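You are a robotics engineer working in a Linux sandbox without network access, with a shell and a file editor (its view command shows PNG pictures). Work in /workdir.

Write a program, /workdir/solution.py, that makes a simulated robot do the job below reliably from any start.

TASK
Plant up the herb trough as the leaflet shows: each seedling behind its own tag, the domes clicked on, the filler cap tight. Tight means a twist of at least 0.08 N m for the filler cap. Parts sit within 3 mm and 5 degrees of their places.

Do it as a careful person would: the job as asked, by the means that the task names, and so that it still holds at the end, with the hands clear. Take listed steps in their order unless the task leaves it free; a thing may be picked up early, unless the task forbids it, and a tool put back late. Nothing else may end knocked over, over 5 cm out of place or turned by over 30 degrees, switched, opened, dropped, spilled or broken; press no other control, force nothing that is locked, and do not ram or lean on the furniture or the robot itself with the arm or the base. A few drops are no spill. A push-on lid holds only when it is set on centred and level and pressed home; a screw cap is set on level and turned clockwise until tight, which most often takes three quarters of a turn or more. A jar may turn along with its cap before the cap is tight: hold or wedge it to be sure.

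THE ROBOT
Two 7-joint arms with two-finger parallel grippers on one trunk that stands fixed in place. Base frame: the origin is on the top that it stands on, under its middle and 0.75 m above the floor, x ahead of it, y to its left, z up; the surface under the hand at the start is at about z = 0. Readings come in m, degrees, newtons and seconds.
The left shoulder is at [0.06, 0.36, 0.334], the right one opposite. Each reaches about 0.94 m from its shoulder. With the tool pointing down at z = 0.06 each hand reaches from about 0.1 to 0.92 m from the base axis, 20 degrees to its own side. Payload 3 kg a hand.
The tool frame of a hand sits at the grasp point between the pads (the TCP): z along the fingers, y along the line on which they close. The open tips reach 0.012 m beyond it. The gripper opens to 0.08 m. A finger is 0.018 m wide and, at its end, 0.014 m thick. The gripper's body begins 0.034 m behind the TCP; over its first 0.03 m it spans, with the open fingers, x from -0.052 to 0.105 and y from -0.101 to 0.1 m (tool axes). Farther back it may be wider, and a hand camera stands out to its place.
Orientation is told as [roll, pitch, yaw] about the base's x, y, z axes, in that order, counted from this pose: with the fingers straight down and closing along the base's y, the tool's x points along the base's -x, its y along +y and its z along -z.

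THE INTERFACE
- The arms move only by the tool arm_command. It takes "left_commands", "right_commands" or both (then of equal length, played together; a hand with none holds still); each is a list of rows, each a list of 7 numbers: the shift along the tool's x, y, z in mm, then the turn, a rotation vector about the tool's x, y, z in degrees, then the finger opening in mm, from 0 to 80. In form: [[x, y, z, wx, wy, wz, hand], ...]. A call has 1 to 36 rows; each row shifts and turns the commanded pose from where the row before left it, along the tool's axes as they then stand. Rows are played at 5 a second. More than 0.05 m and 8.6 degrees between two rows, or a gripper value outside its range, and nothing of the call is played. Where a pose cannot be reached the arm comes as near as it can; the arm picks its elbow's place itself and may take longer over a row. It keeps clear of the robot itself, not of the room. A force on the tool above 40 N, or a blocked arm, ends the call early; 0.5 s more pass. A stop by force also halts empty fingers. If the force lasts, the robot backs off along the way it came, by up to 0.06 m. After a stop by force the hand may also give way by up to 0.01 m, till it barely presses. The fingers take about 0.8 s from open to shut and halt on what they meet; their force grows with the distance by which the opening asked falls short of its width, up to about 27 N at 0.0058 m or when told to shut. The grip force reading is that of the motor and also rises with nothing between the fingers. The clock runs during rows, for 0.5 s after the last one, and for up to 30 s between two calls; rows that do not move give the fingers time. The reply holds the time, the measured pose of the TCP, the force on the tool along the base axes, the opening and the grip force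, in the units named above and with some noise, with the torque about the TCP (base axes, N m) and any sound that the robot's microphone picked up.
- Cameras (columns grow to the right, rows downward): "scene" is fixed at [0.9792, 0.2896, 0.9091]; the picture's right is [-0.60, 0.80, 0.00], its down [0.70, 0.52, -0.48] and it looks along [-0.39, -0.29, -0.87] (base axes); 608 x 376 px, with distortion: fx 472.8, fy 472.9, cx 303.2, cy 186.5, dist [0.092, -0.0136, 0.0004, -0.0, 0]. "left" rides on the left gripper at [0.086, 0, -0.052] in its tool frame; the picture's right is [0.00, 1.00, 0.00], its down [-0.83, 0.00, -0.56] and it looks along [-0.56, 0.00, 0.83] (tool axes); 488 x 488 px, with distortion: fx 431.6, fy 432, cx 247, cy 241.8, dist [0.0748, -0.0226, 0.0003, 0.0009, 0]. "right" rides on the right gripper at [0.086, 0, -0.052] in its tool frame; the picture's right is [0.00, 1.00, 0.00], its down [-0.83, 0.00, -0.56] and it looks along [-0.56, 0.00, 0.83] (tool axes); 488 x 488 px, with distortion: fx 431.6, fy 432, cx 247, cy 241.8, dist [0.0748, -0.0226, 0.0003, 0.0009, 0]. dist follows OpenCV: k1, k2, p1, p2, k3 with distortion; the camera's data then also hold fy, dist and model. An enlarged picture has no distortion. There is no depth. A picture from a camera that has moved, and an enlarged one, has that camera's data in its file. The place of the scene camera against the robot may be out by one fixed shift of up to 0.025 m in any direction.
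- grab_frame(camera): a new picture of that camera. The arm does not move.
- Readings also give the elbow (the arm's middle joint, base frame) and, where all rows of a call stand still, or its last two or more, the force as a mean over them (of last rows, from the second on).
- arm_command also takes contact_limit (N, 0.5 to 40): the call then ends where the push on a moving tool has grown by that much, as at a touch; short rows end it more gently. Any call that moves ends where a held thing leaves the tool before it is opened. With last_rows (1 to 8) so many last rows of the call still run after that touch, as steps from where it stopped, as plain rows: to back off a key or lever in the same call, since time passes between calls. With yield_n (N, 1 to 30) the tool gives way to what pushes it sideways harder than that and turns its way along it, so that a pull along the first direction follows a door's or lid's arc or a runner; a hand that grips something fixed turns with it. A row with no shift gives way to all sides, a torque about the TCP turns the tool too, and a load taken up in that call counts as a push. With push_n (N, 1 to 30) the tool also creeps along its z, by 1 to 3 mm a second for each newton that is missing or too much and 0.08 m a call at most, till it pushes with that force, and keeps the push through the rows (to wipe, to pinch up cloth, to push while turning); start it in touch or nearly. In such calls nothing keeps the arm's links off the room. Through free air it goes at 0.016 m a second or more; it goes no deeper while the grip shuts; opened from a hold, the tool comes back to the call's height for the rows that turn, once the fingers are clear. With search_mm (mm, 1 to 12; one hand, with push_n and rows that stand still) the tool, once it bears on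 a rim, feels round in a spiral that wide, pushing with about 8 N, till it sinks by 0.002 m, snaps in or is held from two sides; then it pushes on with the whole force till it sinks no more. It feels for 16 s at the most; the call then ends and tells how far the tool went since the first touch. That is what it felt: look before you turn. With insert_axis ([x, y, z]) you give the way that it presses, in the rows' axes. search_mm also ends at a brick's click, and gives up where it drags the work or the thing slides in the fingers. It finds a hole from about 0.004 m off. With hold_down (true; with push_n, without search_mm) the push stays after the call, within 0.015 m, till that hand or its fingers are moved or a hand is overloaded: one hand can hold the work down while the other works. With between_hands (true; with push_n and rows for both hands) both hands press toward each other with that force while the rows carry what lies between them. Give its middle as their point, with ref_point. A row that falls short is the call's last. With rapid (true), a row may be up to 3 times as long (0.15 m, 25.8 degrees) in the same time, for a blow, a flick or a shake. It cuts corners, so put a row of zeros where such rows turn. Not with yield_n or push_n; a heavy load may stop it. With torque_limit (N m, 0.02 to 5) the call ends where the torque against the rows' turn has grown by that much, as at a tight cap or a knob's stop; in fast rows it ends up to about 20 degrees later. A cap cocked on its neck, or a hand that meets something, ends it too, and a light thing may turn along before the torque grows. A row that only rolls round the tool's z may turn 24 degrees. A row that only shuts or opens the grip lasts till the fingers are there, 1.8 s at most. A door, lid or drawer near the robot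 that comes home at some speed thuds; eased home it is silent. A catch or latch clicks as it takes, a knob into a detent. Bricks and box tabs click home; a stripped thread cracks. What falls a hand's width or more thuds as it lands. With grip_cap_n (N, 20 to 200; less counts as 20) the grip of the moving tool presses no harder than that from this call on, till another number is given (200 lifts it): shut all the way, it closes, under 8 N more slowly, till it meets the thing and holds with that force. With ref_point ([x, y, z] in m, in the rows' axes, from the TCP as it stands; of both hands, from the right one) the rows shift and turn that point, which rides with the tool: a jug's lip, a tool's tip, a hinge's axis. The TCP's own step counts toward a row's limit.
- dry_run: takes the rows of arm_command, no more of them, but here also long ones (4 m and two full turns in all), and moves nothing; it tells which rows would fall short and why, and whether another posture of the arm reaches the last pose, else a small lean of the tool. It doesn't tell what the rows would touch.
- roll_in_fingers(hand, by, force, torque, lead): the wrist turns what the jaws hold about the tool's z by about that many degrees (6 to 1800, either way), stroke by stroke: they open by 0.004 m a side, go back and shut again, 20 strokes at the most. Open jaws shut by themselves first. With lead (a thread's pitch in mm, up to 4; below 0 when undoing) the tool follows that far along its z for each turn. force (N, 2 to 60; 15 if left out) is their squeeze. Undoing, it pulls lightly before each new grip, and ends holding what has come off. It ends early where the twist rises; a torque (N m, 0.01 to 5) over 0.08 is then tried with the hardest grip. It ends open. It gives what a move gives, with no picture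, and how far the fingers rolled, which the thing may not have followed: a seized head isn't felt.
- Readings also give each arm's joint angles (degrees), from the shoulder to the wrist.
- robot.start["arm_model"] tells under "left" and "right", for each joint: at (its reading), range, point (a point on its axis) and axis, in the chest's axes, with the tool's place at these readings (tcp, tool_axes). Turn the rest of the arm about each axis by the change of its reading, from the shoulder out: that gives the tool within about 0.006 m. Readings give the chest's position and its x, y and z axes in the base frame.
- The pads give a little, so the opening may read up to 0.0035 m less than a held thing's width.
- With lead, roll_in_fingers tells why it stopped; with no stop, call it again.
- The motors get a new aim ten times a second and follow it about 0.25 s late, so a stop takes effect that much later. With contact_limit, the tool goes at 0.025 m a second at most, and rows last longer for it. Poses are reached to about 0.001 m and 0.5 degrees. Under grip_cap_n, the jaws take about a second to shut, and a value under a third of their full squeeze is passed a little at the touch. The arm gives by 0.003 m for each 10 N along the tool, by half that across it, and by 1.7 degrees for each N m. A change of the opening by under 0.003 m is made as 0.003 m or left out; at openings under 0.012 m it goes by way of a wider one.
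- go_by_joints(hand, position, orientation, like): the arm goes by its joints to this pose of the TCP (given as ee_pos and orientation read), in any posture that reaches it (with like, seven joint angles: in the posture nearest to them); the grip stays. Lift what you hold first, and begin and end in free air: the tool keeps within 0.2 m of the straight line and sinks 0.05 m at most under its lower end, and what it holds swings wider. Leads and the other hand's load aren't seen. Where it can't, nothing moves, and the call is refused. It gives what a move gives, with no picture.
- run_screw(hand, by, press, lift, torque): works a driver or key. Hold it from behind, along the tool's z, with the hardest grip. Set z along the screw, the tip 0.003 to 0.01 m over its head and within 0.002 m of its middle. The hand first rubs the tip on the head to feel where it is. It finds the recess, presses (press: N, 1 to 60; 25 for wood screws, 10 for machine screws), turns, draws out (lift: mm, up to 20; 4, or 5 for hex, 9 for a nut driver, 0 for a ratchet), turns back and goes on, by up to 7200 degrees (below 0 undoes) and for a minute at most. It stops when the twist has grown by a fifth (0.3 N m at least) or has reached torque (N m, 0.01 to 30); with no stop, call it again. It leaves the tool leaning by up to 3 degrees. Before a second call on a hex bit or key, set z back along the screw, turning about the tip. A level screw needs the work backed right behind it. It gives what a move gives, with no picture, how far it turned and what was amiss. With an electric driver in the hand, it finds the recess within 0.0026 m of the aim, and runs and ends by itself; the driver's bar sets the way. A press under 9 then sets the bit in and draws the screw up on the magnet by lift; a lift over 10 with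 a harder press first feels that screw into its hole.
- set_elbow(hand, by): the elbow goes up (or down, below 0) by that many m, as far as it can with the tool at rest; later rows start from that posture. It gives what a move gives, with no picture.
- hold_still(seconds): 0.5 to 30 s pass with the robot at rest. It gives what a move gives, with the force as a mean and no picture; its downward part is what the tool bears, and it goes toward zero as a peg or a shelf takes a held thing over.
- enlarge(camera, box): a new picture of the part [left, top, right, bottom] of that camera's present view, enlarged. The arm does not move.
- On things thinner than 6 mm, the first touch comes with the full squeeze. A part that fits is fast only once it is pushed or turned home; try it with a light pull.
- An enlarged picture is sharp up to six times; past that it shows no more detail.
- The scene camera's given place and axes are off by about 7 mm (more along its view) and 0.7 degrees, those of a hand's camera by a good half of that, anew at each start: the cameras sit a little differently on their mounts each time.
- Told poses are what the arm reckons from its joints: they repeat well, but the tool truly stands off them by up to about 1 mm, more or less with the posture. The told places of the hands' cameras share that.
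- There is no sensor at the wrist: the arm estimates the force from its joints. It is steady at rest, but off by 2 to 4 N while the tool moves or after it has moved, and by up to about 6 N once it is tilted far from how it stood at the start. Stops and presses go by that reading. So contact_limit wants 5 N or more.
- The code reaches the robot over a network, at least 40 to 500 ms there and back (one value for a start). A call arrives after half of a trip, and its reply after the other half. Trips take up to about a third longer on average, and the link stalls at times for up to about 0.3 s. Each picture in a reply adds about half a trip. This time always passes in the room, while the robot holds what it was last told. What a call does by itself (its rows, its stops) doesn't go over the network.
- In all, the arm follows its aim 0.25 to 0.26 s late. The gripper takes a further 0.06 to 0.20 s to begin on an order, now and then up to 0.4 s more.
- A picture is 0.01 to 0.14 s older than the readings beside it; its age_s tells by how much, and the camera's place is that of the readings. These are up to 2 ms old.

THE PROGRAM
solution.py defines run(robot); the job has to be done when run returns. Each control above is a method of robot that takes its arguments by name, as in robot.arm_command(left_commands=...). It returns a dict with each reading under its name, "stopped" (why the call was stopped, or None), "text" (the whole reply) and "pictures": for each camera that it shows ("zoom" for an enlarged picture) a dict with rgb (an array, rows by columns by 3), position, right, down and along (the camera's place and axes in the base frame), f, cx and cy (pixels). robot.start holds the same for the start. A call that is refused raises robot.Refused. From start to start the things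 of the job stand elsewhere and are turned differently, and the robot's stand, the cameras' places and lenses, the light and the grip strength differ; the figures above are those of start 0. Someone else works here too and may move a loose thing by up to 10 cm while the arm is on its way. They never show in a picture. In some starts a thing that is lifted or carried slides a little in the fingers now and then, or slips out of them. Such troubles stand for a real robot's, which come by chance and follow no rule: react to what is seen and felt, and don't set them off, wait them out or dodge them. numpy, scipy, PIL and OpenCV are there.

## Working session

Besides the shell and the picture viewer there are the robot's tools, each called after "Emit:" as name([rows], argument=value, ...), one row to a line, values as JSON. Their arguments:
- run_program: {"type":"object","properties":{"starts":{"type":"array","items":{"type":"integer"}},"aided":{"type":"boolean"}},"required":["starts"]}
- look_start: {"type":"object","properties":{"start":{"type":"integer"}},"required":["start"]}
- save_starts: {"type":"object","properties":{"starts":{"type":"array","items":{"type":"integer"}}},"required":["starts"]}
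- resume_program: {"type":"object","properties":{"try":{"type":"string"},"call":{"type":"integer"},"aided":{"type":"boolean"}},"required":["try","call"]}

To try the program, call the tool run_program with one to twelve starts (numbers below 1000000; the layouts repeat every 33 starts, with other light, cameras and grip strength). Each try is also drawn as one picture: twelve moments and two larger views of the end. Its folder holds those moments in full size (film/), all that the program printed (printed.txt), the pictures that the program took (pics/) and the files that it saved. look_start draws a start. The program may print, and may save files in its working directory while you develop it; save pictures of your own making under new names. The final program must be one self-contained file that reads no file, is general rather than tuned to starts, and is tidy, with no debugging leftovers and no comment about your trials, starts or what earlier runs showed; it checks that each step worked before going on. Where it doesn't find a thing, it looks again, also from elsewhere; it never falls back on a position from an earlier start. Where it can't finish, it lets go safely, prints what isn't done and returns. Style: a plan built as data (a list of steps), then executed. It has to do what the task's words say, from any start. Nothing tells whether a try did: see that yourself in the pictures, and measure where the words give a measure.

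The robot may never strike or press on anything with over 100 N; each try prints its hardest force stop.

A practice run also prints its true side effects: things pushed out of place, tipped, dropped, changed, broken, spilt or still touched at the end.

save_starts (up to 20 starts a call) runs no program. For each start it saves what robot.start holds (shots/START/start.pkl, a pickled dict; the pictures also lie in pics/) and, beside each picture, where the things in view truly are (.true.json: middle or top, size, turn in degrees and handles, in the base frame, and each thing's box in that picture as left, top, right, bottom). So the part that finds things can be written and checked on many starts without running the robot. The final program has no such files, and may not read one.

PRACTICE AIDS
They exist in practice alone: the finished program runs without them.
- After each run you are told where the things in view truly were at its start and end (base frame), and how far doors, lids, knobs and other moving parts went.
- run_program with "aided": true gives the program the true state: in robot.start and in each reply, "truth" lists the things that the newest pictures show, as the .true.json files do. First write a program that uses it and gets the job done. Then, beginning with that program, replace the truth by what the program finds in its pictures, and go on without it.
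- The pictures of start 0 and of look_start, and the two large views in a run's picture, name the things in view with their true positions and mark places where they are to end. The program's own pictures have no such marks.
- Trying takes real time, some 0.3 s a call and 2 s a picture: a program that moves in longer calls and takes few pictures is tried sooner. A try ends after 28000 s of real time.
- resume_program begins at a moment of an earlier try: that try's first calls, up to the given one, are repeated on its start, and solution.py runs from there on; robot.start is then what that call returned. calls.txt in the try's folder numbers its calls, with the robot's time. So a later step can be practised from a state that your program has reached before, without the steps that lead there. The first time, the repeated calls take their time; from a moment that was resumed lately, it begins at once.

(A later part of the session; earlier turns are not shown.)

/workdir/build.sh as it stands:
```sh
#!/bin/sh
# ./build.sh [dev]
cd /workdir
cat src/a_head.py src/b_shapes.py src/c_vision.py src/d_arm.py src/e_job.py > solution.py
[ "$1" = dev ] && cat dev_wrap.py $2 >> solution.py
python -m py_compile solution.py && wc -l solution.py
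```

```bash
cd /workdir && sed -n 1,400p src/e_job.py
```

```text
# ---------------------------------------------------------------- the job

@dataclass(frozen=True)
class Hold:
    """A way of taking a part between the fingers."""
    at: tuple  # the point on the part down to which the fingertips reach
    openings: tuple  # of the fingers, as they come and as they let go
    widths: tuple  # least and greatest opening that is read while the part is held
    leans: tuple = (0,)  # the tool's tilts on the part, about the line on which the fingers close
    spins: tuple = ()  # the tool's yaws on the part; none for a round part, which takes any
    bite: float = 7.0  # how far leaning fingers reach past the part's axis
    twist: float = 0.0  # the tool's turn about its own axis after that

    def tool(self, spin, lean):
        """The tool's pose on the part."""
        rise = self.bite * np.cos(np.radians(lean)) + 9 * abs(np.sin(np.radians(lean)))
        return (shift(*self.at) @ shift(z=rise) @ turn(z=spin) @ turn(y=lean)
                @ shift(z=12 - self.bite) @ turn(z=self.twist) @ DOWN)


@dataclass(frozen=True)
class Handling:
    """How a sort of part is taken and set in."""
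    fasten: object  # the Job method that takes it the last stretch into its seat
    depth: float  # how far it sinks past what stands around its seat
    play: float  # how far off its foot may be as it enters
    fitting: Hold  # for setting it in
    shifting: tuple = ()  # holds for moving it to a better place
    passing: Hold = None  # for picking it up fallen and passing it to the other hand


@dataclass(frozen=True)
class Step:
    """One part to be fitted."""
    part: str
    seat: tuple  # where it belongs: on the deck, or for the deck on the trough
    handling: Handling


@dataclass
class Grip:
    """A chosen way of taking a thing."""
    arm: Arm
    thing: Thing
    hold: Hold
    grasp: np.ndarray  # the thing's pose in the tool frame


LOOKOUTS = (  # rounds of the survey: the camera's distance and slant, and the places to look at
    (500, 0, ((500, -140), (390, -330), (520, -450), (470, 110), (510, 290))),
    (500, 0, ((270, -420), (640, -300), (380, -130), (620, -80))),
    (400, -20, ((590, 120), (590, 300), (420, 200), (560, 440))),
    (400, -20, ((520, -620), (550, -400), (550, -200), (550, -10))),
    (500, 0, ((300, 100), (300, 350), (660, 200), (660, -500))),
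)
ROUND_VIEWS = ((0, 55, 260), (75, 0, 230), (-75, 0, 230), (0, 20, 340))  # yaw, pitch, distance
SLANTS = (0, -10, 10, -20, 20, -30, 30, -40, -55)
ALL_ROUND = tuple(range(0, 360, 15))
BIASES = (0.0, 0.0, 1.3, -1.3)
ATTEMPTS = 7


class Job:
    def __init__(self, robot):
        self.robot, self.scene = robot, Scene()
        self.troubles = (Trouble, robot.Refused)
        self.arms = [Arm(robot, side) for side in ("left", "right")]
        self.shunned = []  # tool poses at which a grip has failed in this step

    # ---- getting about

    def travel(self, arm, goal):
        """Goes up, across at the lowest height that clears all things, and down to the goal."""
        boxes = hand_boxes(arm.opening if not arm.load else arm.width)
        if arm.load:
            corners = carry(arm.grasp, arm.load.shape.corners)
            boxes.append([corners.min(axis=0), corners.max(axis=0)])
        obstacles = self.scene.obstacles(arm.load)
        if not arm.load and clearance(arm.pose, boxes, obstacles) > 20:
            arm.untwist()
        lowest = min(arm.pose[2, 3], goal[2, 3])
        for height in np.arange(lowest, max(lowest, 420) + 1, 15):
            start, end = (at_height(pose, max(height, pose[2, 3])) for pose in (arm.pose, goal))
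            if all(clearance(pose, boxes, obstacles) > 16 and arm.elbow_room(pose, obstacles) > 100
                   for pose in [start] + arm.between(start, end, 20.0)):
                break
        arm.move(start, end, goal)

    def call_on(self, arm):
        """Takes any other arm out of this one's way."""
        for other in self.arms:
            if other is not arm and apart(other.pose, other.rest) > 30:
                self.travel(other, other.rest)
        return arm

    def nearest_arm(self, pose):
        """The nearest arm; one with an empty hand and a calibrated camera is preferred."""
        return min(self.arms, key=lambda arm: (
            bool(arm.load), norm(pose[:3, 3] - arm.shoulder) + 200 * (arm.trim is None)))

    # ---- looking

    def view_from(self, arm, poses):
        """Takes a picture from the first of these poses that is clear and well within reach."""
        obstacles = self.scene.obstacles()
        pose = min(poses, key=lambda pose: (
            clearance(pose, hand_boxes(80), obstacles) < 25 or arm.elbow_room(pose, obstacles) < 90,
            max(arm.strain(pose), 0.82)))
        arm.opening = 80.0
        self.travel(self.call_on(arm), pose)
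        return arm.look()

    def view_from_above(self, place, distance, slant=0):
        arm, ground = self.nearest_arm(place), at_height(place, 0)
        pitch = tilt_of(arm.mount) + slant
        return self.view_from(arm, [
            arm.facing(ground, arm.azimuth(ground), pitch + more, distance + extra)
            for extra in (0, 60, 120) for more in SLANTS if slant + more >= -40])

    def views_round(self, arm, place):
        """Pictures of a place from several sides."""
        for yaw, pitch, distance in ROUND_VIEWS:
            yaw += WRIST_MIDDLE[arm.side] / 3
            yield self.view_from(arm, [
                arm.facing(place, arm.azimuth(place) + share * yaw, max(pitch + slant, -15), distance)
                for slant in SLANTS for share in (1, 0.7, 0.4)])

    def survey(self, wanted):
        """Looks over the table, from more and more places, until these things are found."""
        for distance, slant, places in LOOKOUTS:
            if any(thing.pose is None for thing in wanted):
                self.scene.take_in(*[self.view_from_above(shift(*place), distance, slant)
                                     for place in places])

    def locate(self, thing):
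        """Makes sure of a thing's place from straight above it; searches for it if it is gone."""
        self.scene.phantoms.clear()
        for _ in range(6):
            self.survey([thing])
            last = thing.pose
            if last is None:
                break
            for distance, slant in ((310 + thing.shape.radius / 2, 0), (420, -20), (500, 0)):
                view = self.view_from_above(last, distance, slant)
                if thing in self.scene.take_in(view):
                    break
            else:
                thing.pose, view = last, None
            if apart(thing.pose, last) < 30:
                if self.inspect(thing, view):
                    return
                self.scene.phantoms.append(middle_of(thing))
                thing.pose = None
        raise Trouble(f"the {thing.kind.name} is not to be seen")

    def inspect(self, thing, view):
        """Whether the thing is there, given the picture that showed it from above, if any did.

        One that rests askew is measured from several sides, since one view can't tell its tilt.
        """
        views = [view] if view else []
        if askew(thing):
            views = list(self.views_round(self.nearest_arm(thing.pose), shift(*middle_of(thing))))
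            sighting = fit_from_all_sides(views, thing.shape, thing.pose,
                                          self.scene.known(thing, self.scene.trough))
            painted = sum(bears_paint(each, sighting.pose, thing.kind) for each in views)
            if sighting.score < (0.65 if thing.shape is DOME else 0.45) or painted < 2:
                return False
            thing.pose = sighting.pose
        if views and thing.shape is CAP:
            thing.pose = ends_told_apart(views, thing.pose)
        return bool(views)

    def locate_trough(self):
        """Makes sure of the trough's place; the side with the emblem faces away from the robot."""
        trough, deck = self.scene.trough, self.scene.deck
        if deck.state == "seated":
            with suppress(Strayed):
                return self.sight_deck(self.view_from_above(deck.pose, 340))
        trough.state = "loose"
        self.locate(trough)
        trough.pose = shift(*trough.pose[:2, 3]) @ turn(z=yaw_of(trough.pose) % 180)
        trough.state = "fixed"
        if deck.state == "seated":
            self.scene.move_deck(trough.pose @ shift(z=DECK_LEVEL))
            self.sight_deck(self.view_from_above(deck.pose, 340), reach=16)

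    def calibrate(self, arm):
        """Finds how the camera sits on its mount, from views of the deck from several sides."""
        deck = self.scene.deck
        others = self.scene.known(deck, self.scene.trough)
        sightings = [fit_afresh(view, DECK, deck.pose, leeway(15, 1), others, reach=16)
                     for view in self.views_round(arm, deck.pose)]
        sightings = [sighting for sighting in sightings if sighting.score > 0.7]
        if len(sightings) < 3:
            raise Trouble("the deck is not where it was")
        arm.trim, pose = camera_trim(sightings)
        self.scene.move_deck(pose)

    def sight_deck(self, view, reach=7):
        """Refreshes the seated deck's place from a close view."""
        deck = self.scene.deck
        sighting = fit(view, DECK, deck.pose, leeway((3, 3, 0.4), (0.15, 0.15, 1.5)),
                       self.scene.known(deck, self.scene.trough), reach)
        if sighting.score < 0.5:
            raise Strayed("the trough is not where it was")
        self.scene.move_deck(sighting.pose)

    def sight_load(self, arm, view):
        """Refreshes how the held thing sits in the fingers.

        A small thing that hangs from them can only slide down; others may swing as well.
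        """
        def fit_from(pose, slides, swing):
            pivot = arm.pose[:3, 3] - pose[:3, 3]
            return fit(view, shape, pose, leeway(slides, (0.5, swing, 0.5), arm.pose, pivot))

        thing = arm.load
        hanging = thing.kind.patch and tilt_of(thing.pose) < 10
        shape = {SEEDLING: PINCHED, DOME: KNOB if hanging else DOME}.get(thing.shape, thing.shape)
        best = fit_from(thing.pose, (0.3, 0.7, 0.8), 0.4)
        if best.score < 0.85:
            swings = (0,) if hanging else both_ways(0, 4, 9, 15)
            slips = [shift(z=-drop) @ arm.pose @ turn(y=swing) @ arm.grasp
                     for drop in (-3, 0, 3, 6, 9) for swing in swings]
            slips.sort(key=lambda pose: Outline(view, shape, pose, ()).slide(1.5))
            slipped = max((fit_from(pose, (0.3, 0.5, 2), 0.4 + max(swings) / 10)
                           for pose in slips[-3:]), key=score_of)
            if slipped.score > best.score + 0.1 + swing_between(slipped.pose, best.pose) / 100:
                best = slipped
        leafless = hanging and best.score < 0.6 and own_paint(view, best.pose, thing.kind) < 0.04
        if arm.width < 1 or (shape is PINCHED and (best.score < 0.35 or leafless)):
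            on_deck = thing.kind.patch and over_trough(thing.pose[:3, 3], self.scene.trough.pose)
            thing.pose = thing.shape.laid(thing.pose, DECK_LEVEL if on_deck else FLOOR)
            thing.state, arm.load = "loose", None
            raise Trouble(f"the {thing.kind.name} has slipped out of the fingers")
        if best.score > 0.35:
            thing.pose, arm.grasp = best.pose, inv(arm.pose) @ best.pose

    # ---- choosing a grip

    def merit(self, arm, tool, opening, around):
        """How well the arm can work at that pose among these obstacles; -inf if not at all."""
        body, tips = (carry(tool, points)[:, 2].min() for points in (
            BODY_CORNERS, box((-9, 9), both_ways(opening / 2 + 14), (12,))))
        tilt, wrist = tilt_of(tool @ DOWN), arm.wrist(tool)
        if tilt > 78 or body < 16 or tips < -4 or wrist[2] < 110:
            return -np.inf
        strain = max(arm.strain(tool), arm.strain(shift(z=50) @ tool))
        failures = sum(apart(pose, tool) < 8 and norm(turn_of(inv(pose) @ tool)) < 20
                       for pose in self.shunned)
        if strain > 1.3 or failures > 1:
            return -np.inf
        room = min(clearance(pose, hand_boxes(opening), around)
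                   for pose in (tool, tool @ shift(z=-25), tool @ shift(z=-55), shift(z=40) @ tool))
        elbow_room = arm.elbow_room(tool, around)
        if room < 0 or elbow_room < 76 or np.any(norm(around - wrist, axis=1) < 60):
            return -np.inf
        return (min(room, 4 + room / 5) + elbow_room / 15 - 3 * strain - 4 * failures - tilt / 15
                - max(50 - body, 0) / 10 - norm(tool[:3, 3] - arm.shoulder) / 150)

    def approaches(self, arm, thing, pose, tools, opening):
        """These tool poses on the thing, as (merit, pose in the base frame)."""
        around = self.scene.obstacles(thing)
        around = around[(norm(around - pose[:3, 3], axis=1) < 420) | (around[:, 2] > TALL)]
        around[around[:, 2] < thing.shape.lowest(pose) + 5, 2] -= 7  # fingertips may touch its support
        return [(self.merit(arm, pose @ tool, opening, around), pose @ tool) for tool in tools]

    def choose(self, thing, hold, targets=()):
        """A grip on the thing, and the pose at one of the targets to which that grip can take it."""
        options = []
        for arm, lean in itertools.product(self.arms, hold.leans):
            tools = [hold.tool(spin, lean) for spin in hold.spins or level_spins(thing.pose)]
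            picks = self.approaches(arm, thing, thing.pose, tools, hold.openings[0])
            if arm.trim is None or max(merit for merit, _ in picks) == -np.inf:
                continue
            pairs = [] if targets else list(zip(picks, picks))
            for target in targets:
                tools = [hold.tool(spin, lean) for spin in hold.spins or level_spins(target)]
                places = self.approaches(arm, thing, target, tools, hold.openings[1])
                pairs += zip(picks, places) if hold.spins else itertools.product(picks, places)
            options += [(a + b + min(a, b) - apart(pick, place) / 100, arm, lean, pick, place)
                        for (a, pick), (b, place) in pairs if a + b > -np.inf]
        reached = {}
        for _, arm, lean, pick, place in sorted(options, key=lambda option: -option[0]):
            for tool in (pick, place):
                if id(tool) not in reached:
                    reached[id(tool)] = self.call_on(arm).can_reach(shift(z=70) @ tool, tool)
                if not reached[id(tool)]:
                    break
            else:
                if not hold.spins:
                    thing.pose = pick @ inv(hold.tool(0, lean))
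                return Grip(arm, thing, hold, inv(pick) @ thing.pose), place @ inv(pick) @ thing.pose
        raise OutOfReach(f"the {thing.kind.name} is out of reach")

    # ---- picking and setting down

    def close_on(self, grip, *other_fingers):
        """Comes at the thing along the fingers, looking twice on the way, and takes it."""
        arm, thing, hold = grip.arm, grip.thing, grip.hold
        self.shunned.append(thing.pose @ inv(grip.grasp))
        arm.opening = float(hold.openings[0])
        self.travel(arm, thing.pose @ inv(grip.grasp) @ shift(z=-55))
        for back in (24, 0):
            sighting = self.scene.follow(arm.look(*other_fingers), thing)
            if sighting.score > 0.5:
                thing.pose = settled(sighting, thing.pose, hold)
            elif sighting.outline.seen > 0.3 and not (askew(thing) and sighting.score > 0.35):
                raise Trouble(f"the {thing.kind.name} is not where it was")
            goal = thing.pose @ inv(grip.grasp)
            x, y, z = carry(inv(goal), arm.pose[:3, 3])
            if np.hypot(x, y) > 2.5:
                arm.move(goal @ shift(z=z))
            if arm.lower(goal @ shift(z=-back), 4.0, 8):
                if carry(inv(goal), arm.pose[:3, 3])[2] < -5:
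                    raise Trouble(f"the hand met something on its way to the {thing.kind.name}")
                arm.move(shift(z=1) @ arm.pose)
        if thing.shape is SEEDLING:
            arm.pinch(2 * SEEDLING.corners[:, 0].max())
        else:
            arm.grip(0)
            if arm.width > hold.widths[1]:
                arm.play([arm.pose @ shift(z=-3)] * 4)  # frees fingertips that bear on something
        if not hold.widths[0] < arm.width < hold.widths[1]:
            arm.grip(hold.openings[0])
            raise Trouble(f"the fingers did not close on the {thing.kind.name}")
        self.shunned.pop()
        self.scene.vacate(thing)
        arm.load, arm.hold, arm.origin, thing.state = thing, hold, thing.pose, "held"
        arm.grasp = shift(*carry(inv(arm.pose), goal[:3, 3]) * (1, 0, 1)) @ grip.grasp

    def pick(self, grip):
        arm = grip.arm
        self.close_on(grip)
        arm.lower(shift(z=22) @ arm.pose, 4.0, 30)
        arm.move(shift(z=23) @ arm.pose)
        self.sight_load(arm, arm.look())

    def let_go(self, arm, rise=60):
        """Opens the fingers and draws the hand straight up."""
        arm.grip(arm.hold.openings[1])
        arm.load.pose, arm.load.state, arm.load = arm.pose @ arm.grasp, "loose", None
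        arm.move(shift(z=rise) @ arm.pose)

    def set_down(self, arm, target):
        """Puts the held thing on the ground at that pose."""
        self.travel(self.call_on(arm), shift(z=35) @ target @ inv(arm.grasp))
        for _ in range(2):
            self.sight_load(arm, arm.look())
            arm.move(shift(z=10) @ target @ inv(arm.grasp))
        arm.lower(shift(z=-FLOOR - 1) @ target @ inv(arm.grasp), 1.0, 6)
        self.let_go(arm, 80)

    def hand_over(self, giver, hold):
        """Offers the held thing to the other hand, which takes it in that hold."""
        thing, taker = giver.load, next(arm for arm in self.arms if arm is not giver)
        side, angle = np.sign(giver.shoulder[1]), 180 - tilt_of(giver.grasp)
        meeting = shift(520, np.clip(giver.pose[1, 3], -180, 180), 250)
        self.travel(giver, meeting @ turn(x=-side * angle / 2) @ turn(z=-side * 90) @ DOWN)
        self.sight_load(giver, giver.look())
        tool = min((hold.tool(spin, 0) for spin in hold.spins or (90, -90)),
                   key=lambda tool: abs(yaw_of(thing.pose @ tool @ DOWN)))
        taker.opening = float(hold.openings[0])
        self.travel(taker, thing.pose @ tool @ shift(z=-130))
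        if not hold.spins:
            thing.pose = thing.pose @ tool @ inv(hold.tool(0, 0))
            tool = hold.tool(0, 0)
        self.close_on(Grip(taker, thing, hold, inv(tool)), *giver.fingers(2.0))
        taker.origin, giver.load = None, None
        giver.grip(giver.hold.openings[0])
        giver.move(giver.pose @ shift(z=-90))
        self.sight_load(taker, taker.look())
        return self.call_on(taker)

    def best_turn(self, arm, targets):
        """One of the targets, turned about its axis as suits the hand that holds the thing."""
        tools = [turn(z=spin) @ inv(arm.grasp) for spin in ((0, 180) if arm.hold.spins else ALL_ROUND)]
        places = [place for target in targets
                  for place in self.approaches(arm, arm.load, target, tools, arm.hold.openings[1])]
        for merit, place in sorted(places, key=lambda place: -place[0]):
            if merit > -np.inf and arm.can_reach(shift(z=70) @ place, place):
                return place @ arm.grasp
        raise Trouble(f"the place for the {arm.load.kind.name} is out of reach")

    def put_back(self, arm):
        """Sets the held thing down where it was picked up, or after a hand-over on a free spot."""
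        if arm.origin is None:
            arm.origin = self.best_turn(arm, self.scene.free_spots(arm.load))
        self.set_down(arm, arm.origin)

    def ease(self, thing, pose, hold):
        """How well the thing could be taken in that hold if it lay at that pose."""
        tools = [hold.tool(spin, hold.leans[0]) for spin in hold.spins or level_spins(pose)]
        return max(merit for arm in self.arms
                   for merit, _ in self.approaches(arm, thing, pose, tools, hold.openings[0]))

    def better_rests(self, thing, hold):
```

```bash
cd /workdir && sed -n 400,760p src/e_job.py; cat dev_wrap.py
```

```text
    def better_rests(self, thing, hold):
        """Lists of poses on free spots: standing ones, then lying ones that suit that hold."""
        shape, spots = thing.shape, self.scene.free_spots(thing)
        if spots and not thing.kind.standing:
            yield spots
        stances = [shape.fallen, turn(x=180)] if shape is CAP else [shape.fallen]
        for stance in stances if spots and askew(thing) else ():
            lying = shape.laid(stance @ shift(*-shape.middle), 0)
            poses = sorted((spot @ turn(z=yaw) @ lying for spot in spots for yaw in ALL_ROUND[::2]),
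                           key=lambda pose: apart(pose, thing.pose) / 200 - self.ease(thing, pose, hold))
            yield poses[:14]
            yield poses[:60]

    def way_out(self, thing, hold):
        """The direction of the shortest free way to where a fallen thing could be taken."""
        ways = sorted(ring(1, 0, count=24), key=lambda way: abs(way @ thing.pose[:3, 2]))
        for distance, way in itertools.product((25, 50, 90, 140, 200), ways):
            goal = shift(*distance * way) @ thing.pose
            if (tilt_of(thing.pose) > 70 and all(apart(goal, other) > 12 for other in self.shunned)
                    and self.scene.way_is_free(thing, distance * way)
                    and self.ease(thing, goal, hold) > -np.inf):
                self.shunned.append(goal)
                return way
        raise OutOfReach(f"the {thing.kind.name} can't be rolled clear")

    def coax(self, thing, way):
        """Moves a fallen thing a little that way with the shut fingers.

        They push it from behind where they have room, and else roll it by its top.
        """
        def worth(option):
            arm, sunk, *tools = option
            return min(self.merit(arm, tool, 0, around) for tool in tools) + sunk

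        points, around = carry(thing.pose, thing.shape.skin), self.scene.obstacles(thing)
        top = points[points[:, 2] > points[:, 2].max() - 1].mean(axis=0)
        behind = ((points - top) @ way).min() - 18
        options = [(arm, sunk, *(shift(*top + step * way) @ shift(z=12 - sunk) @ turn(z=spin) @ DOWN
                                 for step in steps))
                   for sunk, steps in ((14, (behind, behind + 60)), (0, (-8, 45)))
                   for arm in self.arms for spin in ALL_ROUND]
        arm, sunk, start, end = best = max(options, key=worth)
        if worth(best) == -np.inf:
            raise OutOfReach(f"the {thing.kind.name} is out of reach")
        arm.opening = 0.0
        self.travel(self.call_on(arm), shift(z=15 + sunk) @ start)
        arm.lower(shift(z=0 if sunk else -2.5 if thing.shape is SEEDLING else -12) @ start, 1.0, 5)
        arm.lower(at_height(end, arm.pose[2, 3] - 0.6), 2.5, 9)
        arm.move(shift(z=60) @ arm.pose)
        thing.pose = shift(*(20 + 2 * sunk) * way) @ thing.pose

    def make_room(self, thing):
        """Moves a thing that can't be taken as it rests, or else the nearest one in its way."""
        near = [other for other in self.scene.known() if other.state == "loose" and other.kind.patch
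                and other.shape is not other.kind.standing and apart(other.pose, thing.pose) < 140]
        for mover in sorted(near, key=lambda other: apart(other.pose, thing.pose)):
            handling = next(step.handling for step in PLAN if step.part == mover.kind.name)
            for targets, hold in itertools.product(self.better_rests(mover, handling.passing),
                                                   handling.shifting):
                with suppress(OutOfReach):
                    grip, target = self.choose(mover, hold, targets)
                    self.pick(grip)
                    return self.set_down(grip.arm, target)
            with suppress(OutOfReach):
                return self.coax(mover, self.way_out(mover, handling.passing))
        self.shunned.clear()
        raise OutOfReach(f"the {thing.kind.name} is out of reach")

    def stand_up(self, thing, handling):
        """Takes a fallen thing with one hand and then, in its hold for fitting, with the other."""
        if not handling.passing or tilt_of(thing.pose) < 45:
            raise OutOfReach(f"the {thing.kind.name} has not fallen over")
        grip, _ = self.choose(thing, handling.passing)
        self.pick(grip)
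        return self.hand_over(grip.arm, handling.fitting)

    def fetch(self, thing, step):
        """Gets the thing into a hand, ready to be set in; gives the arm and the seated pose."""
        for _ in range(5):
            with suppress(OutOfReach):
                grip, target = self.choose(thing, step.handling.fitting, [self.seat(step)])
                self.pick(grip)
                return grip.arm, target
            try:
                arm = self.stand_up(thing, step.handling)
                if thing.kind.standing:
                    return arm, self.best_turn(arm, [self.seat(step)])
                self.put_back(arm)
            except OutOfReach:
                self.make_room(thing)
            self.locate(thing)
        raise OutOfReach(f"the {thing.kind.name} is out of reach")

    # ---- fitting a part

    def pots_at(self, pose):
        return [pot for pot in self.scene.known()
                if pot.shape is POT and pot.state == "seated" and apart(pot.pose, pose) < 10]

    def seat(self, step):
        """The pose in which the step's part belongs; seedlings and domes go by their pot."""
        if step.part == "deck":
            return self.scene.trough.pose @ shift(*step.seat)
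        pose = self.scene.deck.pose @ shift(*step.seat)
        for pot in self.pots_at(pose):
            pose[:2, 3] = carry(pot.pose, [0, 0, 48])[:2]
        return pose

    def aim(self, arm, step, spin):
        """Looks at the held part and at its seat, and gives the tool pose that would seat it."""
        view, scene = arm.look(), self.scene
        self.sight_load(arm, view)
        if arm.load is not scene.deck:
            self.sight_deck(view)
        for pot in self.pots_at(self.seat(step)):
            sighting = fit(view, POT, pot.pose, leeway((1, 1, 0.1), 0.1),
                           scene.known(pot, scene.trough))
            if sighting.score > 0.6 and sighting.outline.seen > 0.25:
                pot.pose = sighting.pose
        return self.seat(step) @ turn(z=spin) @ inv(arm.grasp)

    def set_in(self, arm, step, spin, bias):
        """Brings the held part over its seat and into it, off by the bias along the line of sight."""
        depth, play = step.handling.depth, step.handling.play
        self.travel(arm, shift(z=depth + 25) @ self.seat(step) @ turn(z=spin) @ inv(arm.grasp))
        for _ in range(4):
            goal = self.aim(arm, step, spin) @ shift(x=bias)
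            over = shift(z=depth + 5) @ goal
            off = (over @ arm.grasp - arm.load.pose)[:3, 3]
            if norm(off[:2]) < play and norm(off) < 3 and swing_between(over, arm.pose) < 1.2:
                break
            arm.move(over)
        step.handling.fasten(self, arm, goal)

    def rest_in(self, arm, goal):
        """Lowers a part until it rests in its seat."""
        if not arm.lower(shift(z=7) @ goal, 3.0, 7):
            arm.lower(shift(z=-1.5) @ goal, 1.0, 6)
        for reach in (2.5, 4.0):
            if arm.pose[2, 3] - goal[2, 3] > 2.2:
                arm.jiggle(reach, reach / 3, 6)
        self.expect_at(arm, goal, 3.0)

    def plant(self, arm, goal):
        """Lowers a seedling onto the floor of its pot without pressing it."""
        arm.lower(shift(z=0.5) @ goal, 2.5, 6)
        self.expect_at(arm, goal, 8.0)

    def push_in(self, arm, goal):
        """Pushes a tag's stem down its socket, feeling for the slot if it meets the rim."""
        if arm.lower(shift(z=11) @ goal, 0.8, 6):
            arm.play([arm.pose] * 3, push_n=10, search_mm=4)
        self.expect_at(arm, goal, 15.0)
        arm.lower(at_height(arm.pose, goal[2, 3] - 5), 1.2, 14)
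        self.expect_at(arm, goal, 8.0)

    def click_on(self, arm, goal):
        """Presses a dome onto its pot, giving way sideways, until it is heard to snap."""
        arm.lower(shift(z=14) @ goal, 4.0, 7)
        self.expect_at(arm, goal, 18.0)
        for press in (lambda: arm.lower(shift(z=-3) @ goal, 1.0, 6),
                      lambda: arm.play([arm.pose] * 8, push_n=20, yield_n=2),
                      lambda: arm.play([arm.pose] * 8, push_n=29, yield_n=2),
                      lambda: arm.lower(shift(z=-25) @ arm.pose, 1.0, 34)):
            press()
            if "snap" in arm.text:
                arm.play([shift(z=GIVE * max(arm.force[2], 0.0)) @ arm.pose] * 2)
                return
            self.expect_at(arm, goal, 7.0)
        raise Stuck("the dome did not snap on")

    def screw_on(self, arm, goal):
        """Sets the cap on the neck and turns it until the twist shows that it is tight."""
        arm.lower(shift(z=3) @ goal, 0.8, 6)
        self.expect_at(arm, goal, 7.5)
        turned = arm.roll(by=900, torque=0.14, lead=3)
        if "torque asked" not in arm.stopped:
            turned += arm.roll(by=900, torque=0.14, lead=3)
        if "torque asked" not in arm.stopped or turned < 240:
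            arm.roll(by=-900, lead=-3)
            arm.grip(0)
            raise Stuck("the cap did not run down its thread and come tight")

    @staticmethod
    def expect_at(arm, goal, within):
        if arm.pose[2, 3] - goal[2, 3] > within:
            raise Stuck(f"the {arm.load.kind.name} did not go down into its seat")

    def sits(self, view, thing, step):
        """Whether the picture shows the part in its seat."""
        scene = self.scene
        if thing is scene.deck:
            sighting = fit_afresh(view, DECK, self.seat(step), leeway(4, 2), (), reach=8)
        else:
            self.sight_deck(view)
            sighting = fit(view, thing.shape, self.seat(step), leeway((1, 1, 0.5), 1.5),
                           scene.known(thing, scene.trough))
        level = at_height(upright(sighting.pose), self.seat(step)[2, 3])
        raised = abs(carry(sighting.pose - level, thing.shape.corners)[:, 2]).max()
        if sighting.score < 0.45 or raised > 2.8 or own_paint(view, sighting.pose, thing.kind) < 0.06:
            return False
        thing.pose, thing.state = level, "seated"
        return True

    def check_seated(self, arm, thing, step):
        if not (self.sits(arm.look(), thing, step)
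                or self.sits(self.view_from_above(thing.pose, 300), thing, step)):
            raise Trouble(f"the {thing.kind.name} does not sit in its place")

    def fit_part(self, step):
        """One attempt at a step."""
        scene = self.scene
        spare = [thing for thing in scene.things
                 if thing.kind.name == step.part and thing.state == "loose"]
        thing = min(spare, key=self.bother)
        if thing is scene.deck:
            self.locate(thing)
        covered = any(over_trough(corner, scene.trough.pose)
                      for corner in carry(scene.deck.pose, DECK.corners))
        for arm in self.arms if covered else [self.nearest_arm(scene.deck.pose)]:
            if arm.trim is None:
                self.calibrate(arm)
        if thing is not scene.deck:
            self.locate(thing)
        elif not covered:
            self.locate_trough()
        arm, target = self.fetch(thing, step)
        spin = yaw_of(inv(self.seat(step)) @ target)
        if thing is scene.deck and covered:
            self.locate_trough()
        for bias in BIASES:
            try:
                self.set_in(self.call_on(arm), step, spin, bias)
                break
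            except Stuck as trouble:
                if bias == BIASES[-1]:
                    raise
                print(f"{step.part}: {trouble}")
                arm.move(shift(z=step.handling.depth + 10) @ arm.pose)
                if isinstance(trouble, Strayed):
                    self.locate_trough()
        self.let_go(arm, 130 if thing is scene.deck else 60)
        self.check_seated(arm, thing, step)

    def bother(self, thing):
        """Ranks like parts: first one that is on the trough, then standing ones, near ones first."""
        if thing.pose is None or thing is self.scene.deck:
            return np.inf
        return (apart(thing.pose, self.scene.deck.pose) + 1000 * (tilt_of(thing.pose) > 45)
                - 2000 * aloft(thing.shape, thing.pose))

    def recover(self):
        """After trouble: gets the hands up and clear, and puts back what is held."""
        for arm in sorted(self.arms, key=lambda arm: bool(arm.load)):
            with suppress(*self.troubles):
                if arm.pose[2, 3] < 300:
                    arm.move(shift(z=50) @ arm.pose if arm.load else arm.pose @ shift(z=-50))
            with suppress(Trouble):
                if arm.load:
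                    self.sight_load(arm, arm.look())
            if arm.load:
                self.put_back(arm)

    def carry_out(self, step):
        self.shunned.clear()
        for attempt in range(ATTEMPTS):
            try:
                if attempt:
                    self.recover()
                    if self.scene.deck.state == "seated":
                        self.locate_trough()
                self.fit_part(step)
                return True
            except self.troubles as trouble:
                print(f"{step.part}: {trouble}")
        with suppress(*self.troubles):
            self.recover()
        return False

    def withdraw(self):
        """Gets the hands clear; what could not be put back is lowered onto whatever is below."""
        for arm in self.arms:
            with suppress(*self.troubles):
                if arm.load:
                    arm.lower(at_height(arm.pose, 0), 4.0, 6)
                    self.let_go(arm)
                self.travel(arm, arm.rest)


def level_spins(pose):
    """The tool's yaws on a round thing; on a fallen one the fingers have to close nearly level."""
    if abs(tilt_of(pose) - 90) > 45:
        return ALL_ROUND
    return [heading(pose[2, :2]) + side + roll for side in (0, 180) for roll in both_ways(0, 11, 22)]


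def settled(sighting, last, hold):
    """A measured pose, without the slight tilt and the spin that a round thing can't show."""
    pose = sighting.pose
    if not hold.spins:
        pose = pose @ turn(z=yaw_of(inv(pose) @ last))
    return upright(pose) if tilt_of(pose) < 5 and sighting.shape is not DECK else pose


# ---------------------------------------------------------------- the plan

DECKS = Handling(Job.rest_in, 6, 0.8, Hold((15, HOLE_Y, 3), (30, 24), (2, 8), spins=(90, -90)))
CAPS = Handling(
    Job.screw_on, 9.2, 0.8, Hold((0, 0, 5.5), (39, 46), (25, 32)),
    [Hold((0, 0, 8), (39, 39), (25, 32), both_ways(0, 20, 40, 140, 160, 180)),
     Hold((0, 0, 11), (39, 39), (25, 32)), Hold((0, 0, -1), (39, 39), (25, 32), both_ways(90))],
    Hold((0, 0, 0), (39, 39), (25, 32), (-110, -130, -142)))
POTS = Handling(
    Job.rest_in, 38.5, 1.5, Hold((0, 0, 45.5), (66, 58), (44, 52.5), both_ways(0, 15, 30)),
    [Hold((0, 0, 45.5), (62, 58), (44, 52.5), both_ways(0, 15, 30, 45)),
     Hold((0, 0, 10), (54, 50), (31, 42), both_ways(60, 75, 90)),
     Hold((0, 0, 17), (50, 50), (33, 43), both_ways(75, 90, 105, 120))],
    Hold((0, 0, 9), (54, 50), (31, 42), (-90, -105, -120, -135)))
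SEEDLINGS = Handling(
    Job.plant, 26.5, 1.2, Hold((0, 0, 28.5), (48, 41), (24, 33)),
    [Hold((0, 0, 28.5), (42, 41), (24, 33), both_ways(0, 20, 40)),
     Hold((0, 0, 8), (46, 41), (24, 33), both_ways(60, 75, 90, 110)),
     Hold((0, 0, 10), (40, 40), (24, 33), both_ways(55, 75, 90, 105, 125), bite=3)],
    Hold((0, 0, 8), (46, 41), (24, 33), (-105, -125)))
TAGS = Handling(
    Job.push_in, 17, 0.7, Hold((0, 0, 24), (20, 12), (0.7, 4.2), spins=(0, 180)),
    [Hold((0, 0, 19), (49, 49), (35, 43), both_ways(45, 60, 75, 90, 105), (90, -90), bite=3),
     Hold((0, 0, -3), (18, 18), (4.5, 10), both_ways(90), (90, -90), bite=3),
     Hold((0, 0, 10), (47, 47), (33, 41), both_ways(90), (90, -90), bite=3, twist=90)],
    Hold((0, 0, -3), (20, 20), (4.5, 10), (-90,), (90, -90), bite=3))
DOMES = Handling(
    Job.click_on, 52, 0.9, Hold((0, 0, 72), (34, 30), (9.5, 16)),
    [Hold((0, 0, 72), (34, 34), (9.5, 16), both_ways(0, 25, 45, 55, 65, 75, 88)),
     Hold((0, 0, 75), (34, 34), (9.5, 16), both_ways(100))],
    Hold((0, 0, 22), (70, 66), (48, 58), (-90, -105, -120)))

PLAN = [
    Step("deck", (0, 0, DECK_LEVEL), DECKS),
    Step("filler cap", (NECK_X, HOLE_Y, 1), CAPS),
    *(Step("pot", (x, HOLE_Y, -38.5), POTS) for x in HOLES.values()),
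    *(Step(f"{herb} seedling", (x, HOLE_Y, -12), SEEDLINGS) for herb, x in HOLES.items()),
    *(Step(f"{herb} tag", (x, SOCKET_Y, -9), TAGS) for herb, x in HOLES.items()),
    *(Step("dome", (x, HOLE_Y, 4), DOMES) for x in HOLES.values()),
]


def run(robot):
    job = Job(robot)
    with suppress(*job.troubles):
        job.survey(job.scene.things)
    left_over = list(itertools.dropwhile(job.carry_out, PLAN))
    job.withdraw()
    print("Not done: " + ", ".join(step.part for step in left_over) if left_over else "All done.")


# ---- development wrapper
import pickle, time, traceback, builtins
np.set_printoptions(precision=1, suppress=True, linewidth=200)
_f = open('log.txt', 'w'); _D = dict(n=0, quiet=0, truth={}, t0=time.time(), t=0); _P = open('log.pkl', 'wb')
def _log(*a): _f.write(' '.join(map(str, a)) + '\n'); _f.flush()
def print(*a): _log('PRINT', *a); builtins.print(_D['n'], *a)
def _ps(p): return f'{p[:3,3]} y{yaw_of(p):.1f} l{lean_and_yaw(p)[0][:2]}'
class _Robot:
    def __init__(s, r): s.r = r; s.start = r.start; s.Refused = r.Refused
    def __getattr__(s, name):
        def call(**k):
            _D['n'] += 1
            try: r = getattr(s.r, name)(**k)
            except Exception as e: _log('   ', _D['n'], name, 'REFUSED', e); raise
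            side = k.get('hand') or k.get('camera') or ('left' if 'left_commands' in k else 'right')
            if name == 'dry_run': _log('   ', _D['n'], 'dry', r['text']); return r
            _D['t'] = r.get('time', _D['t'])
            if r.get('pictures'): _D['truth'] = r.get('truth') or []; _D['pic'] = _D['n']
            if name == 'arm_command' or name not in ('grab_frame', 'enlarge'):
                ex = [l for l in r['text'].split('\n') if not l.startswith(('left_', 'right_', 'time', 'chest')) and l.strip() and 'truth' not in l and 'joints allow' not in l]
                _log('   ', _D['n'], name[:4], side[0], len(k.get(side + '_commands', '')), {a: b for a, b in k.items() if 'commands' not in a} or '', np.array(r[side + '_ee_pos']) * 1000, np.array(r[side + '_orientation']), 'F', np.array(r[side + '_contact_force']), 'w%.1f g%.1f j%.0f' % (r[side + '_grip_width'] * 1000, r[side + '_grip_force'], r[side + '_joint angles'][2]), ' | '.join(ex)[:300], *([r[side + '_elbow'], r[side + '_joint angles']] if 'forearm' in r['text'] or 'blocked' in r['text'] else []))
            return r
        return call
_look = Arm.look
def _look2(arm, *a, **k):
    v = _look(arm, *a, **k); v.n = _D['n']
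    pic = dict(v.picture); pic['rgb'] = cv2.imencode('.png', pic['rgb'])[1]
    pickle.dump(dict(what='pic', n=v.n, side=arm.side, pic=pic, pose=arm.pose, width=arm.width, trim=arm.trim, truth=_D['truth'], things=[(t.kind.name, _sn(t.shape), t.pose, t.state) for t in _D['job'].scene.things]), _P); _P.flush()
    if arm.load: _log('  held', v.n, _tr(arm.load.shape, arm.load.pose))
    return v
Arm.look = _look2
def _sn(shape):
    for k in KINDS.values():
        if shape is k.shape: return k.name
        if shape is k.standing: return k.name + '+'
    return 'rack' if shape is RACK else 'pinched' if shape is PINCHED else 'knob'
def _tr(shape, pose):
    shape = {PINCHED: SEEDLING, KNOB: DOME}.get(shape, shape)
    word = _sn(shape).strip('+').split()[-1].replace('pot', 'wick')
    c = carry(pose, KINDS[_sn(shape).strip('+')].shape.middle) if _sn(shape) not in ('?', 'rack') else pose[:3, 3]
    q = [t for t in _D['truth'] if word in t['name'] and 'leaflet' not in t['name']]
    if not q: return ''
    t = min(q, key=lambda t: norm(c - np.array(t['centre']) * 1000))
    return f"ERR {c - np.array(t['centre']) * 1000} ty{t['yaw']:.0f} tt{t['tilt']}"
_fit = fit
def fit(view, shape, guess, prior, others=(), reach=0.0, more_views=()):
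    s = _fit(view, shape, guess, prior, others, reach, more_views)
    if not _D['quiet']:
        _log('  fit', getattr(view, 'n', 0), _sn(shape), '%.2f %.2f n%d' % (s.score, s.outline.seen, len(s.outline.points)), _ps(s.pose), 'd', (s.pose - guess)[:3, 3], _tr(shape, s.pose))
        pickle.dump(dict(what='fit', n=getattr(view, 'n', 0), shape=_sn(shape), guess=guess, prior=prior, reach=reach, others=[(_sn(o.shape), o.pose) for o in others], pose=s.pose, score=s.score, ctx=_D.get('ctx')), _P)
    return s
def _wrap(cls, name, quiet=False, after=None):
    f = getattr(cls, name)
    def g(self, *a, **k):
        _log('>', name, *[x.part + str(x.seat) if isinstance(x, Step) else x.kind.name if isinstance(x, Thing) else x.side if isinstance(x, Arm) else f'{x.arm.side} {x.thing.kind.name} at{x.hold.at[2]} lean{180 - tilt_of(x.grasp):.0f}' for x in a if isinstance(x, (Step, Thing, Arm, Grip))], 't%.0f r%.0f' % (_D['t'], time.time() - _D['t0']))
        _D['quiet'] += quiet; old = _D.get('ctx'); _D['ctx'] = name
        try: r = f(self, *a, **k)
        finally: _D['quiet'] -= quiet; _D['ctx'] = old
        if after: after(self, r)
        return r
    setattr(cls, name, g)
def _scene(sc, r):
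    last = _D.setdefault('last', {})
    for t in sc.things:
        o = last.get(t)
        if (o is None) != (t.pose is None) or (o is not None and t.state == 'loose' and norm(o - t.pose) > 12): _log('  scene', t.kind.name, None if t.pose is None else _ps(t.pose))
        last[t] = t.pose
    if sc.missing(): _log('  missing', [t.kind.name for t in sc.missing()])
_wrap(Scene, 'take_in', True, _scene)
_wrap(Job, 'calibrate', after=lambda j, r: _log('  trims', [None if a.trim is None else (a.trim[:3, 3], turn_of(a.trim).round(2).tolist()) for a in j.arms]))
for _n in ('fit_part', 'choose', 'pick', 'make_room', 'put_back', 'hand_over', 'set_down', 'set_in', 'check_seated', 'recover', 'sight_load', 'inspect', 'coax'):
    if hasattr(Job, _n): _wrap(Job, _n)
_init = Job.__init__
def _init2(self, r): _D['job'] = self; _init(self, r)
Job.__init__ = _init2
_play = Arm.play
def _play2(arm, poses, **k):
    _play(arm, poses, **k)
    if 0: _log('  off', (arm.pose - poses[-1])[:3, 3], turn_of(arm.pose @ inv(poses[-1])))
Arm.play = _play2
import io
def _statics():
    d = {'k' + n: k for n, k in KINDS.items()}
    d.update({'s' + n: k.shape for n, k in KINDS.items()}); d.update({'t' + n: k.standing for n, k in KINDS.items() if k.standing}); d['rack'] = RACK
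    return d
class _Pk(pickle.Pickler):
    def persistent_id(s, o):
        if isinstance(o, (Kind, Shape)): return next(n for n, v in _statics().items() if v is o)
class _Up(pickle.Unpickler):
    def persistent_load(s, n): return _statics()[n]
_carry_out = Job.carry_out
def _save(job, step, name=None):
    i = [k for k, s in enumerate(PLAN) if s is step][0]
    st = dict(job.robot.start); st['pictures'] = {k: {a: b for a, b in p.items() if a != 'rgb'} for k, p in st['pictures'].items()}
    with open(f'state{name or i}.pkl', 'wb') as f:
        _Pk(f).dump(dict(i=i, n=_D['n'], drops=dict(_D.get('drops', {})), start=st, things=[vars(t) for t in job.scene.things], scene={k: list(v.values()) if k == 'sites' else v for k, v in vars(job.scene).items() if k not in ('things', 'trough', 'deck', 'leaflet')}, arms={s: {k: v for k, v in vars(a).items() if k not in ('robot', 'hold')} for s, a in enumerate(job.arms)}))
    return i
_fit_part = Job.fit_part
def _fit_part2(job, step): _save(job, step, f"c{_D['n']}"); _log('SAVE', f"c{_D['n']}"); return _fit_part(job, step)
Job.fit_part = _fit_part2
def _carry2(job, step):
    i = _save(job, step)
    _log('STEP', i, step.part, 'call', _D['n'], 't%.0f r%.0f' % (_D['t'], time.time() - _D['t0']))
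    if i > _D.get('stop', 99): raise SystemError('dev stop')
    return _carry_out(job, step)
Job.carry_out = _carry2
_run = run
def _resume(robot, blob):
    s = _Up(io.BytesIO(blob)).load(); robot.start = s['start']; _D['n'] = s['n']; _D['drops'] = s.get('drops', {}) if 'redrop' not in _D else _D['redrop']
    job = Job(robot)
    while len(job.scene.things) < len(s['things']): job.scene.things.append(Thing(None, None))
    for t, v in zip(job.scene.things, s['things']): vars(t).update(v)
    vars(job.scene).update(s['scene']); job.scene.sites = dict(zip(job.scene.things, job.scene.sites))
    for k, v in s['arms'].items(): vars(job.arms[k]).update(v)
    if 'bareness' not in s['scene']: job.scene.take_in(*[job.view_from_above(shift(*p), 500) for p in LOOKOUTS[0][2]])
    if 'hook' in _D: return _D['hook'](job)
    print([st.part for st in itertools.dropwhile(job.carry_out, PLAN[s['i']:])]); job.withdraw()
def run(robot):
    try: _resume(_Robot(robot), _D['blob']) if 'blob' in _D else _run(_Robot(robot))
    except Exception: _log(traceback.format_exc()); builtins.print('CRASH', traceback.format_exc().splitlines()[-1][:150])
```

```bash
cd /workdir && ./build.sh dev && cat t_x.py | head -40; time python t_x.py 41 23 214; cat t_sv.py | head -50
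```

```text
2006 solution.py
from t_lib import *
import sys
run,s,n=map(int,sys.argv[1:4])
pics,fits=R(run,s);ns=[k for k in sorted(pics) if k>=n][:4];f=[f for f in fits if f['n']==n][0]
g=min((t for t in pics[n]['things'] if t[1]==f['shape'] and t[2] is not None),key=lambda t:apart(t[2],f['guess']))[2]
t0=time.time();vs=[V(pics[k]) for k in ns];sg=fit_from_all_sides(vs,SH(f['shape']),g,OT(f))
print(time.time()-t0,sg.score,carry(sg.pose,sg.shape.middle),tilt_of(sg.pose),sg.shape.lowest(sg.pose))
mont([crop(fit(v,sg.shape,sg.pose,leeway(.01,.01),OT(f))) for v in vs],4,'v/a.png')
for d in box((-4,0,4),(-4,0,4),(0,4)):
    g=fit(vs[0],sg.shape,shift(*d)@sg.pose,leeway(20,20),OT(f),0,vs[1:]);print(d,round(g.score,2),middle_of(g))
g=fit(vs[0],sg.shape,shift(*np.array([483,96,17])-middle_of(sg))@sg.pose,leeway(2,2),OT(f),0,vs[1:]);print(round(g.score,2),middle_of(g))
14.369713068008423 0.3678616039934389 [481.47 101.92  12.41] 89.38516432889604 -4.356979103559333
[-4. -4.  0.] 0.16 [476.07  97.09  17.21]
[-4. -4.  4.] 0.2 [476.52  98.75  20.22]
[-4.  0.  0.] 0.31 [477.07 102.41  12.33]
[-4.  0.  4.] 0.31 [479.32 102.08  12.39]
[-4.  4.  0.] 0.09 [477.45 107.53  13.13]
[-4.  4.  4.] 0.17 [478.53 104.46  18.57]
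[ 0. -4.  0.] 0.42 [482.45  98.27  19.26]
[ 0. -4.  4.] 0.39 [482.42  98.12  19.37]
[0. 0. 0.] 0.37 [482.63 102.04  11.87]
[0. 0. 4.] 0.38 [482.7  101.74  12.38]
[0. 4. 0.] 0.2 [482.45 103.56  13.3 ]
[0. 4. 4.] 0.32 [482.5  102.9   16.37]
[ 4. -4.  0.] 0.33 [486.11 101.36  12.01]
[ 4. -4.  4.] 0.4 [482.43  98.14  19.34]
[4. 0. 0.] 0.35 [485.73 101.54  12.1 ]
[4. 0. 4.] 0.35 [486.15 101.85  12.15]
[4. 4. 0.] 0.29 [485.19 101.67  13.46]
[4. 4. 4.] 0.27 [484.89 102.16  14.29]
0.42 [482.81  96.68  17.04]
from t_lib import *
import sys
from multiprocessing import Pool
def one(a):
    run,s=a;pics,_=R(run,s);ns=sorted(pics)[:5];sc=Scene();t0=time.time()
    sc.take_in(*[V(pics[n]) for n in ns]);tr=[t for n in ns for t in pics[n]['truth']];bad=[]
    for t in sc.known():
        if t is sc.leaflet: continue
        c=carry(t.pose,t.kind.shape.middle);q=[norm((c-np.array(x['centre'])*1000)[:2]) for x in tr if kind_of(x['name'])==t.kind.name]
        if min(q,default=99)>16: bad.append((t.kind.name,round(min(q,default=99))))
    return f'{run}/{s} {time.time()-t0:.0f}s missing {[t.kind.name for t in sc.missing()]} bad {bad}'
cv2.setNumThreads(1)
with Pool(2) as p:
    for r in p.imap(one,[(25,s) for s in (0,2,4,7,10,11,12,13,14,15,18,19)]+[(22,s) for s in (8,9,21,22)]): print(r)
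real	0m15.872s
user	0m16.012s
sys	0m0.064s
```

```bash
cd /workdir && time python t_sv.py
```

```text
25/0 14s missing ['dome'] bad []
25/2 16s missing ['pot'] bad []
25/4 16s missing [] bad []
25/7 12s missing [] bad []
25/10 14s missing ['pot'] bad []
25/11 15s missing ['pot'] bad []
25/12 15s missing [] bad []
25/13 13s missing [] bad []
25/14 17s missing ['pot'] bad []
25/15 17s missing [] bad []
25/18 15s missing [] bad []
25/19 17s missing [] bad []
22/8 18s missing [] bad []
22/9 17s missing [] bad []
22/21 17s missing [] bad []
22/22 15s missing [] bad []
real	2m4.427s
user	4m5.413s
sys	0m0.662s
```

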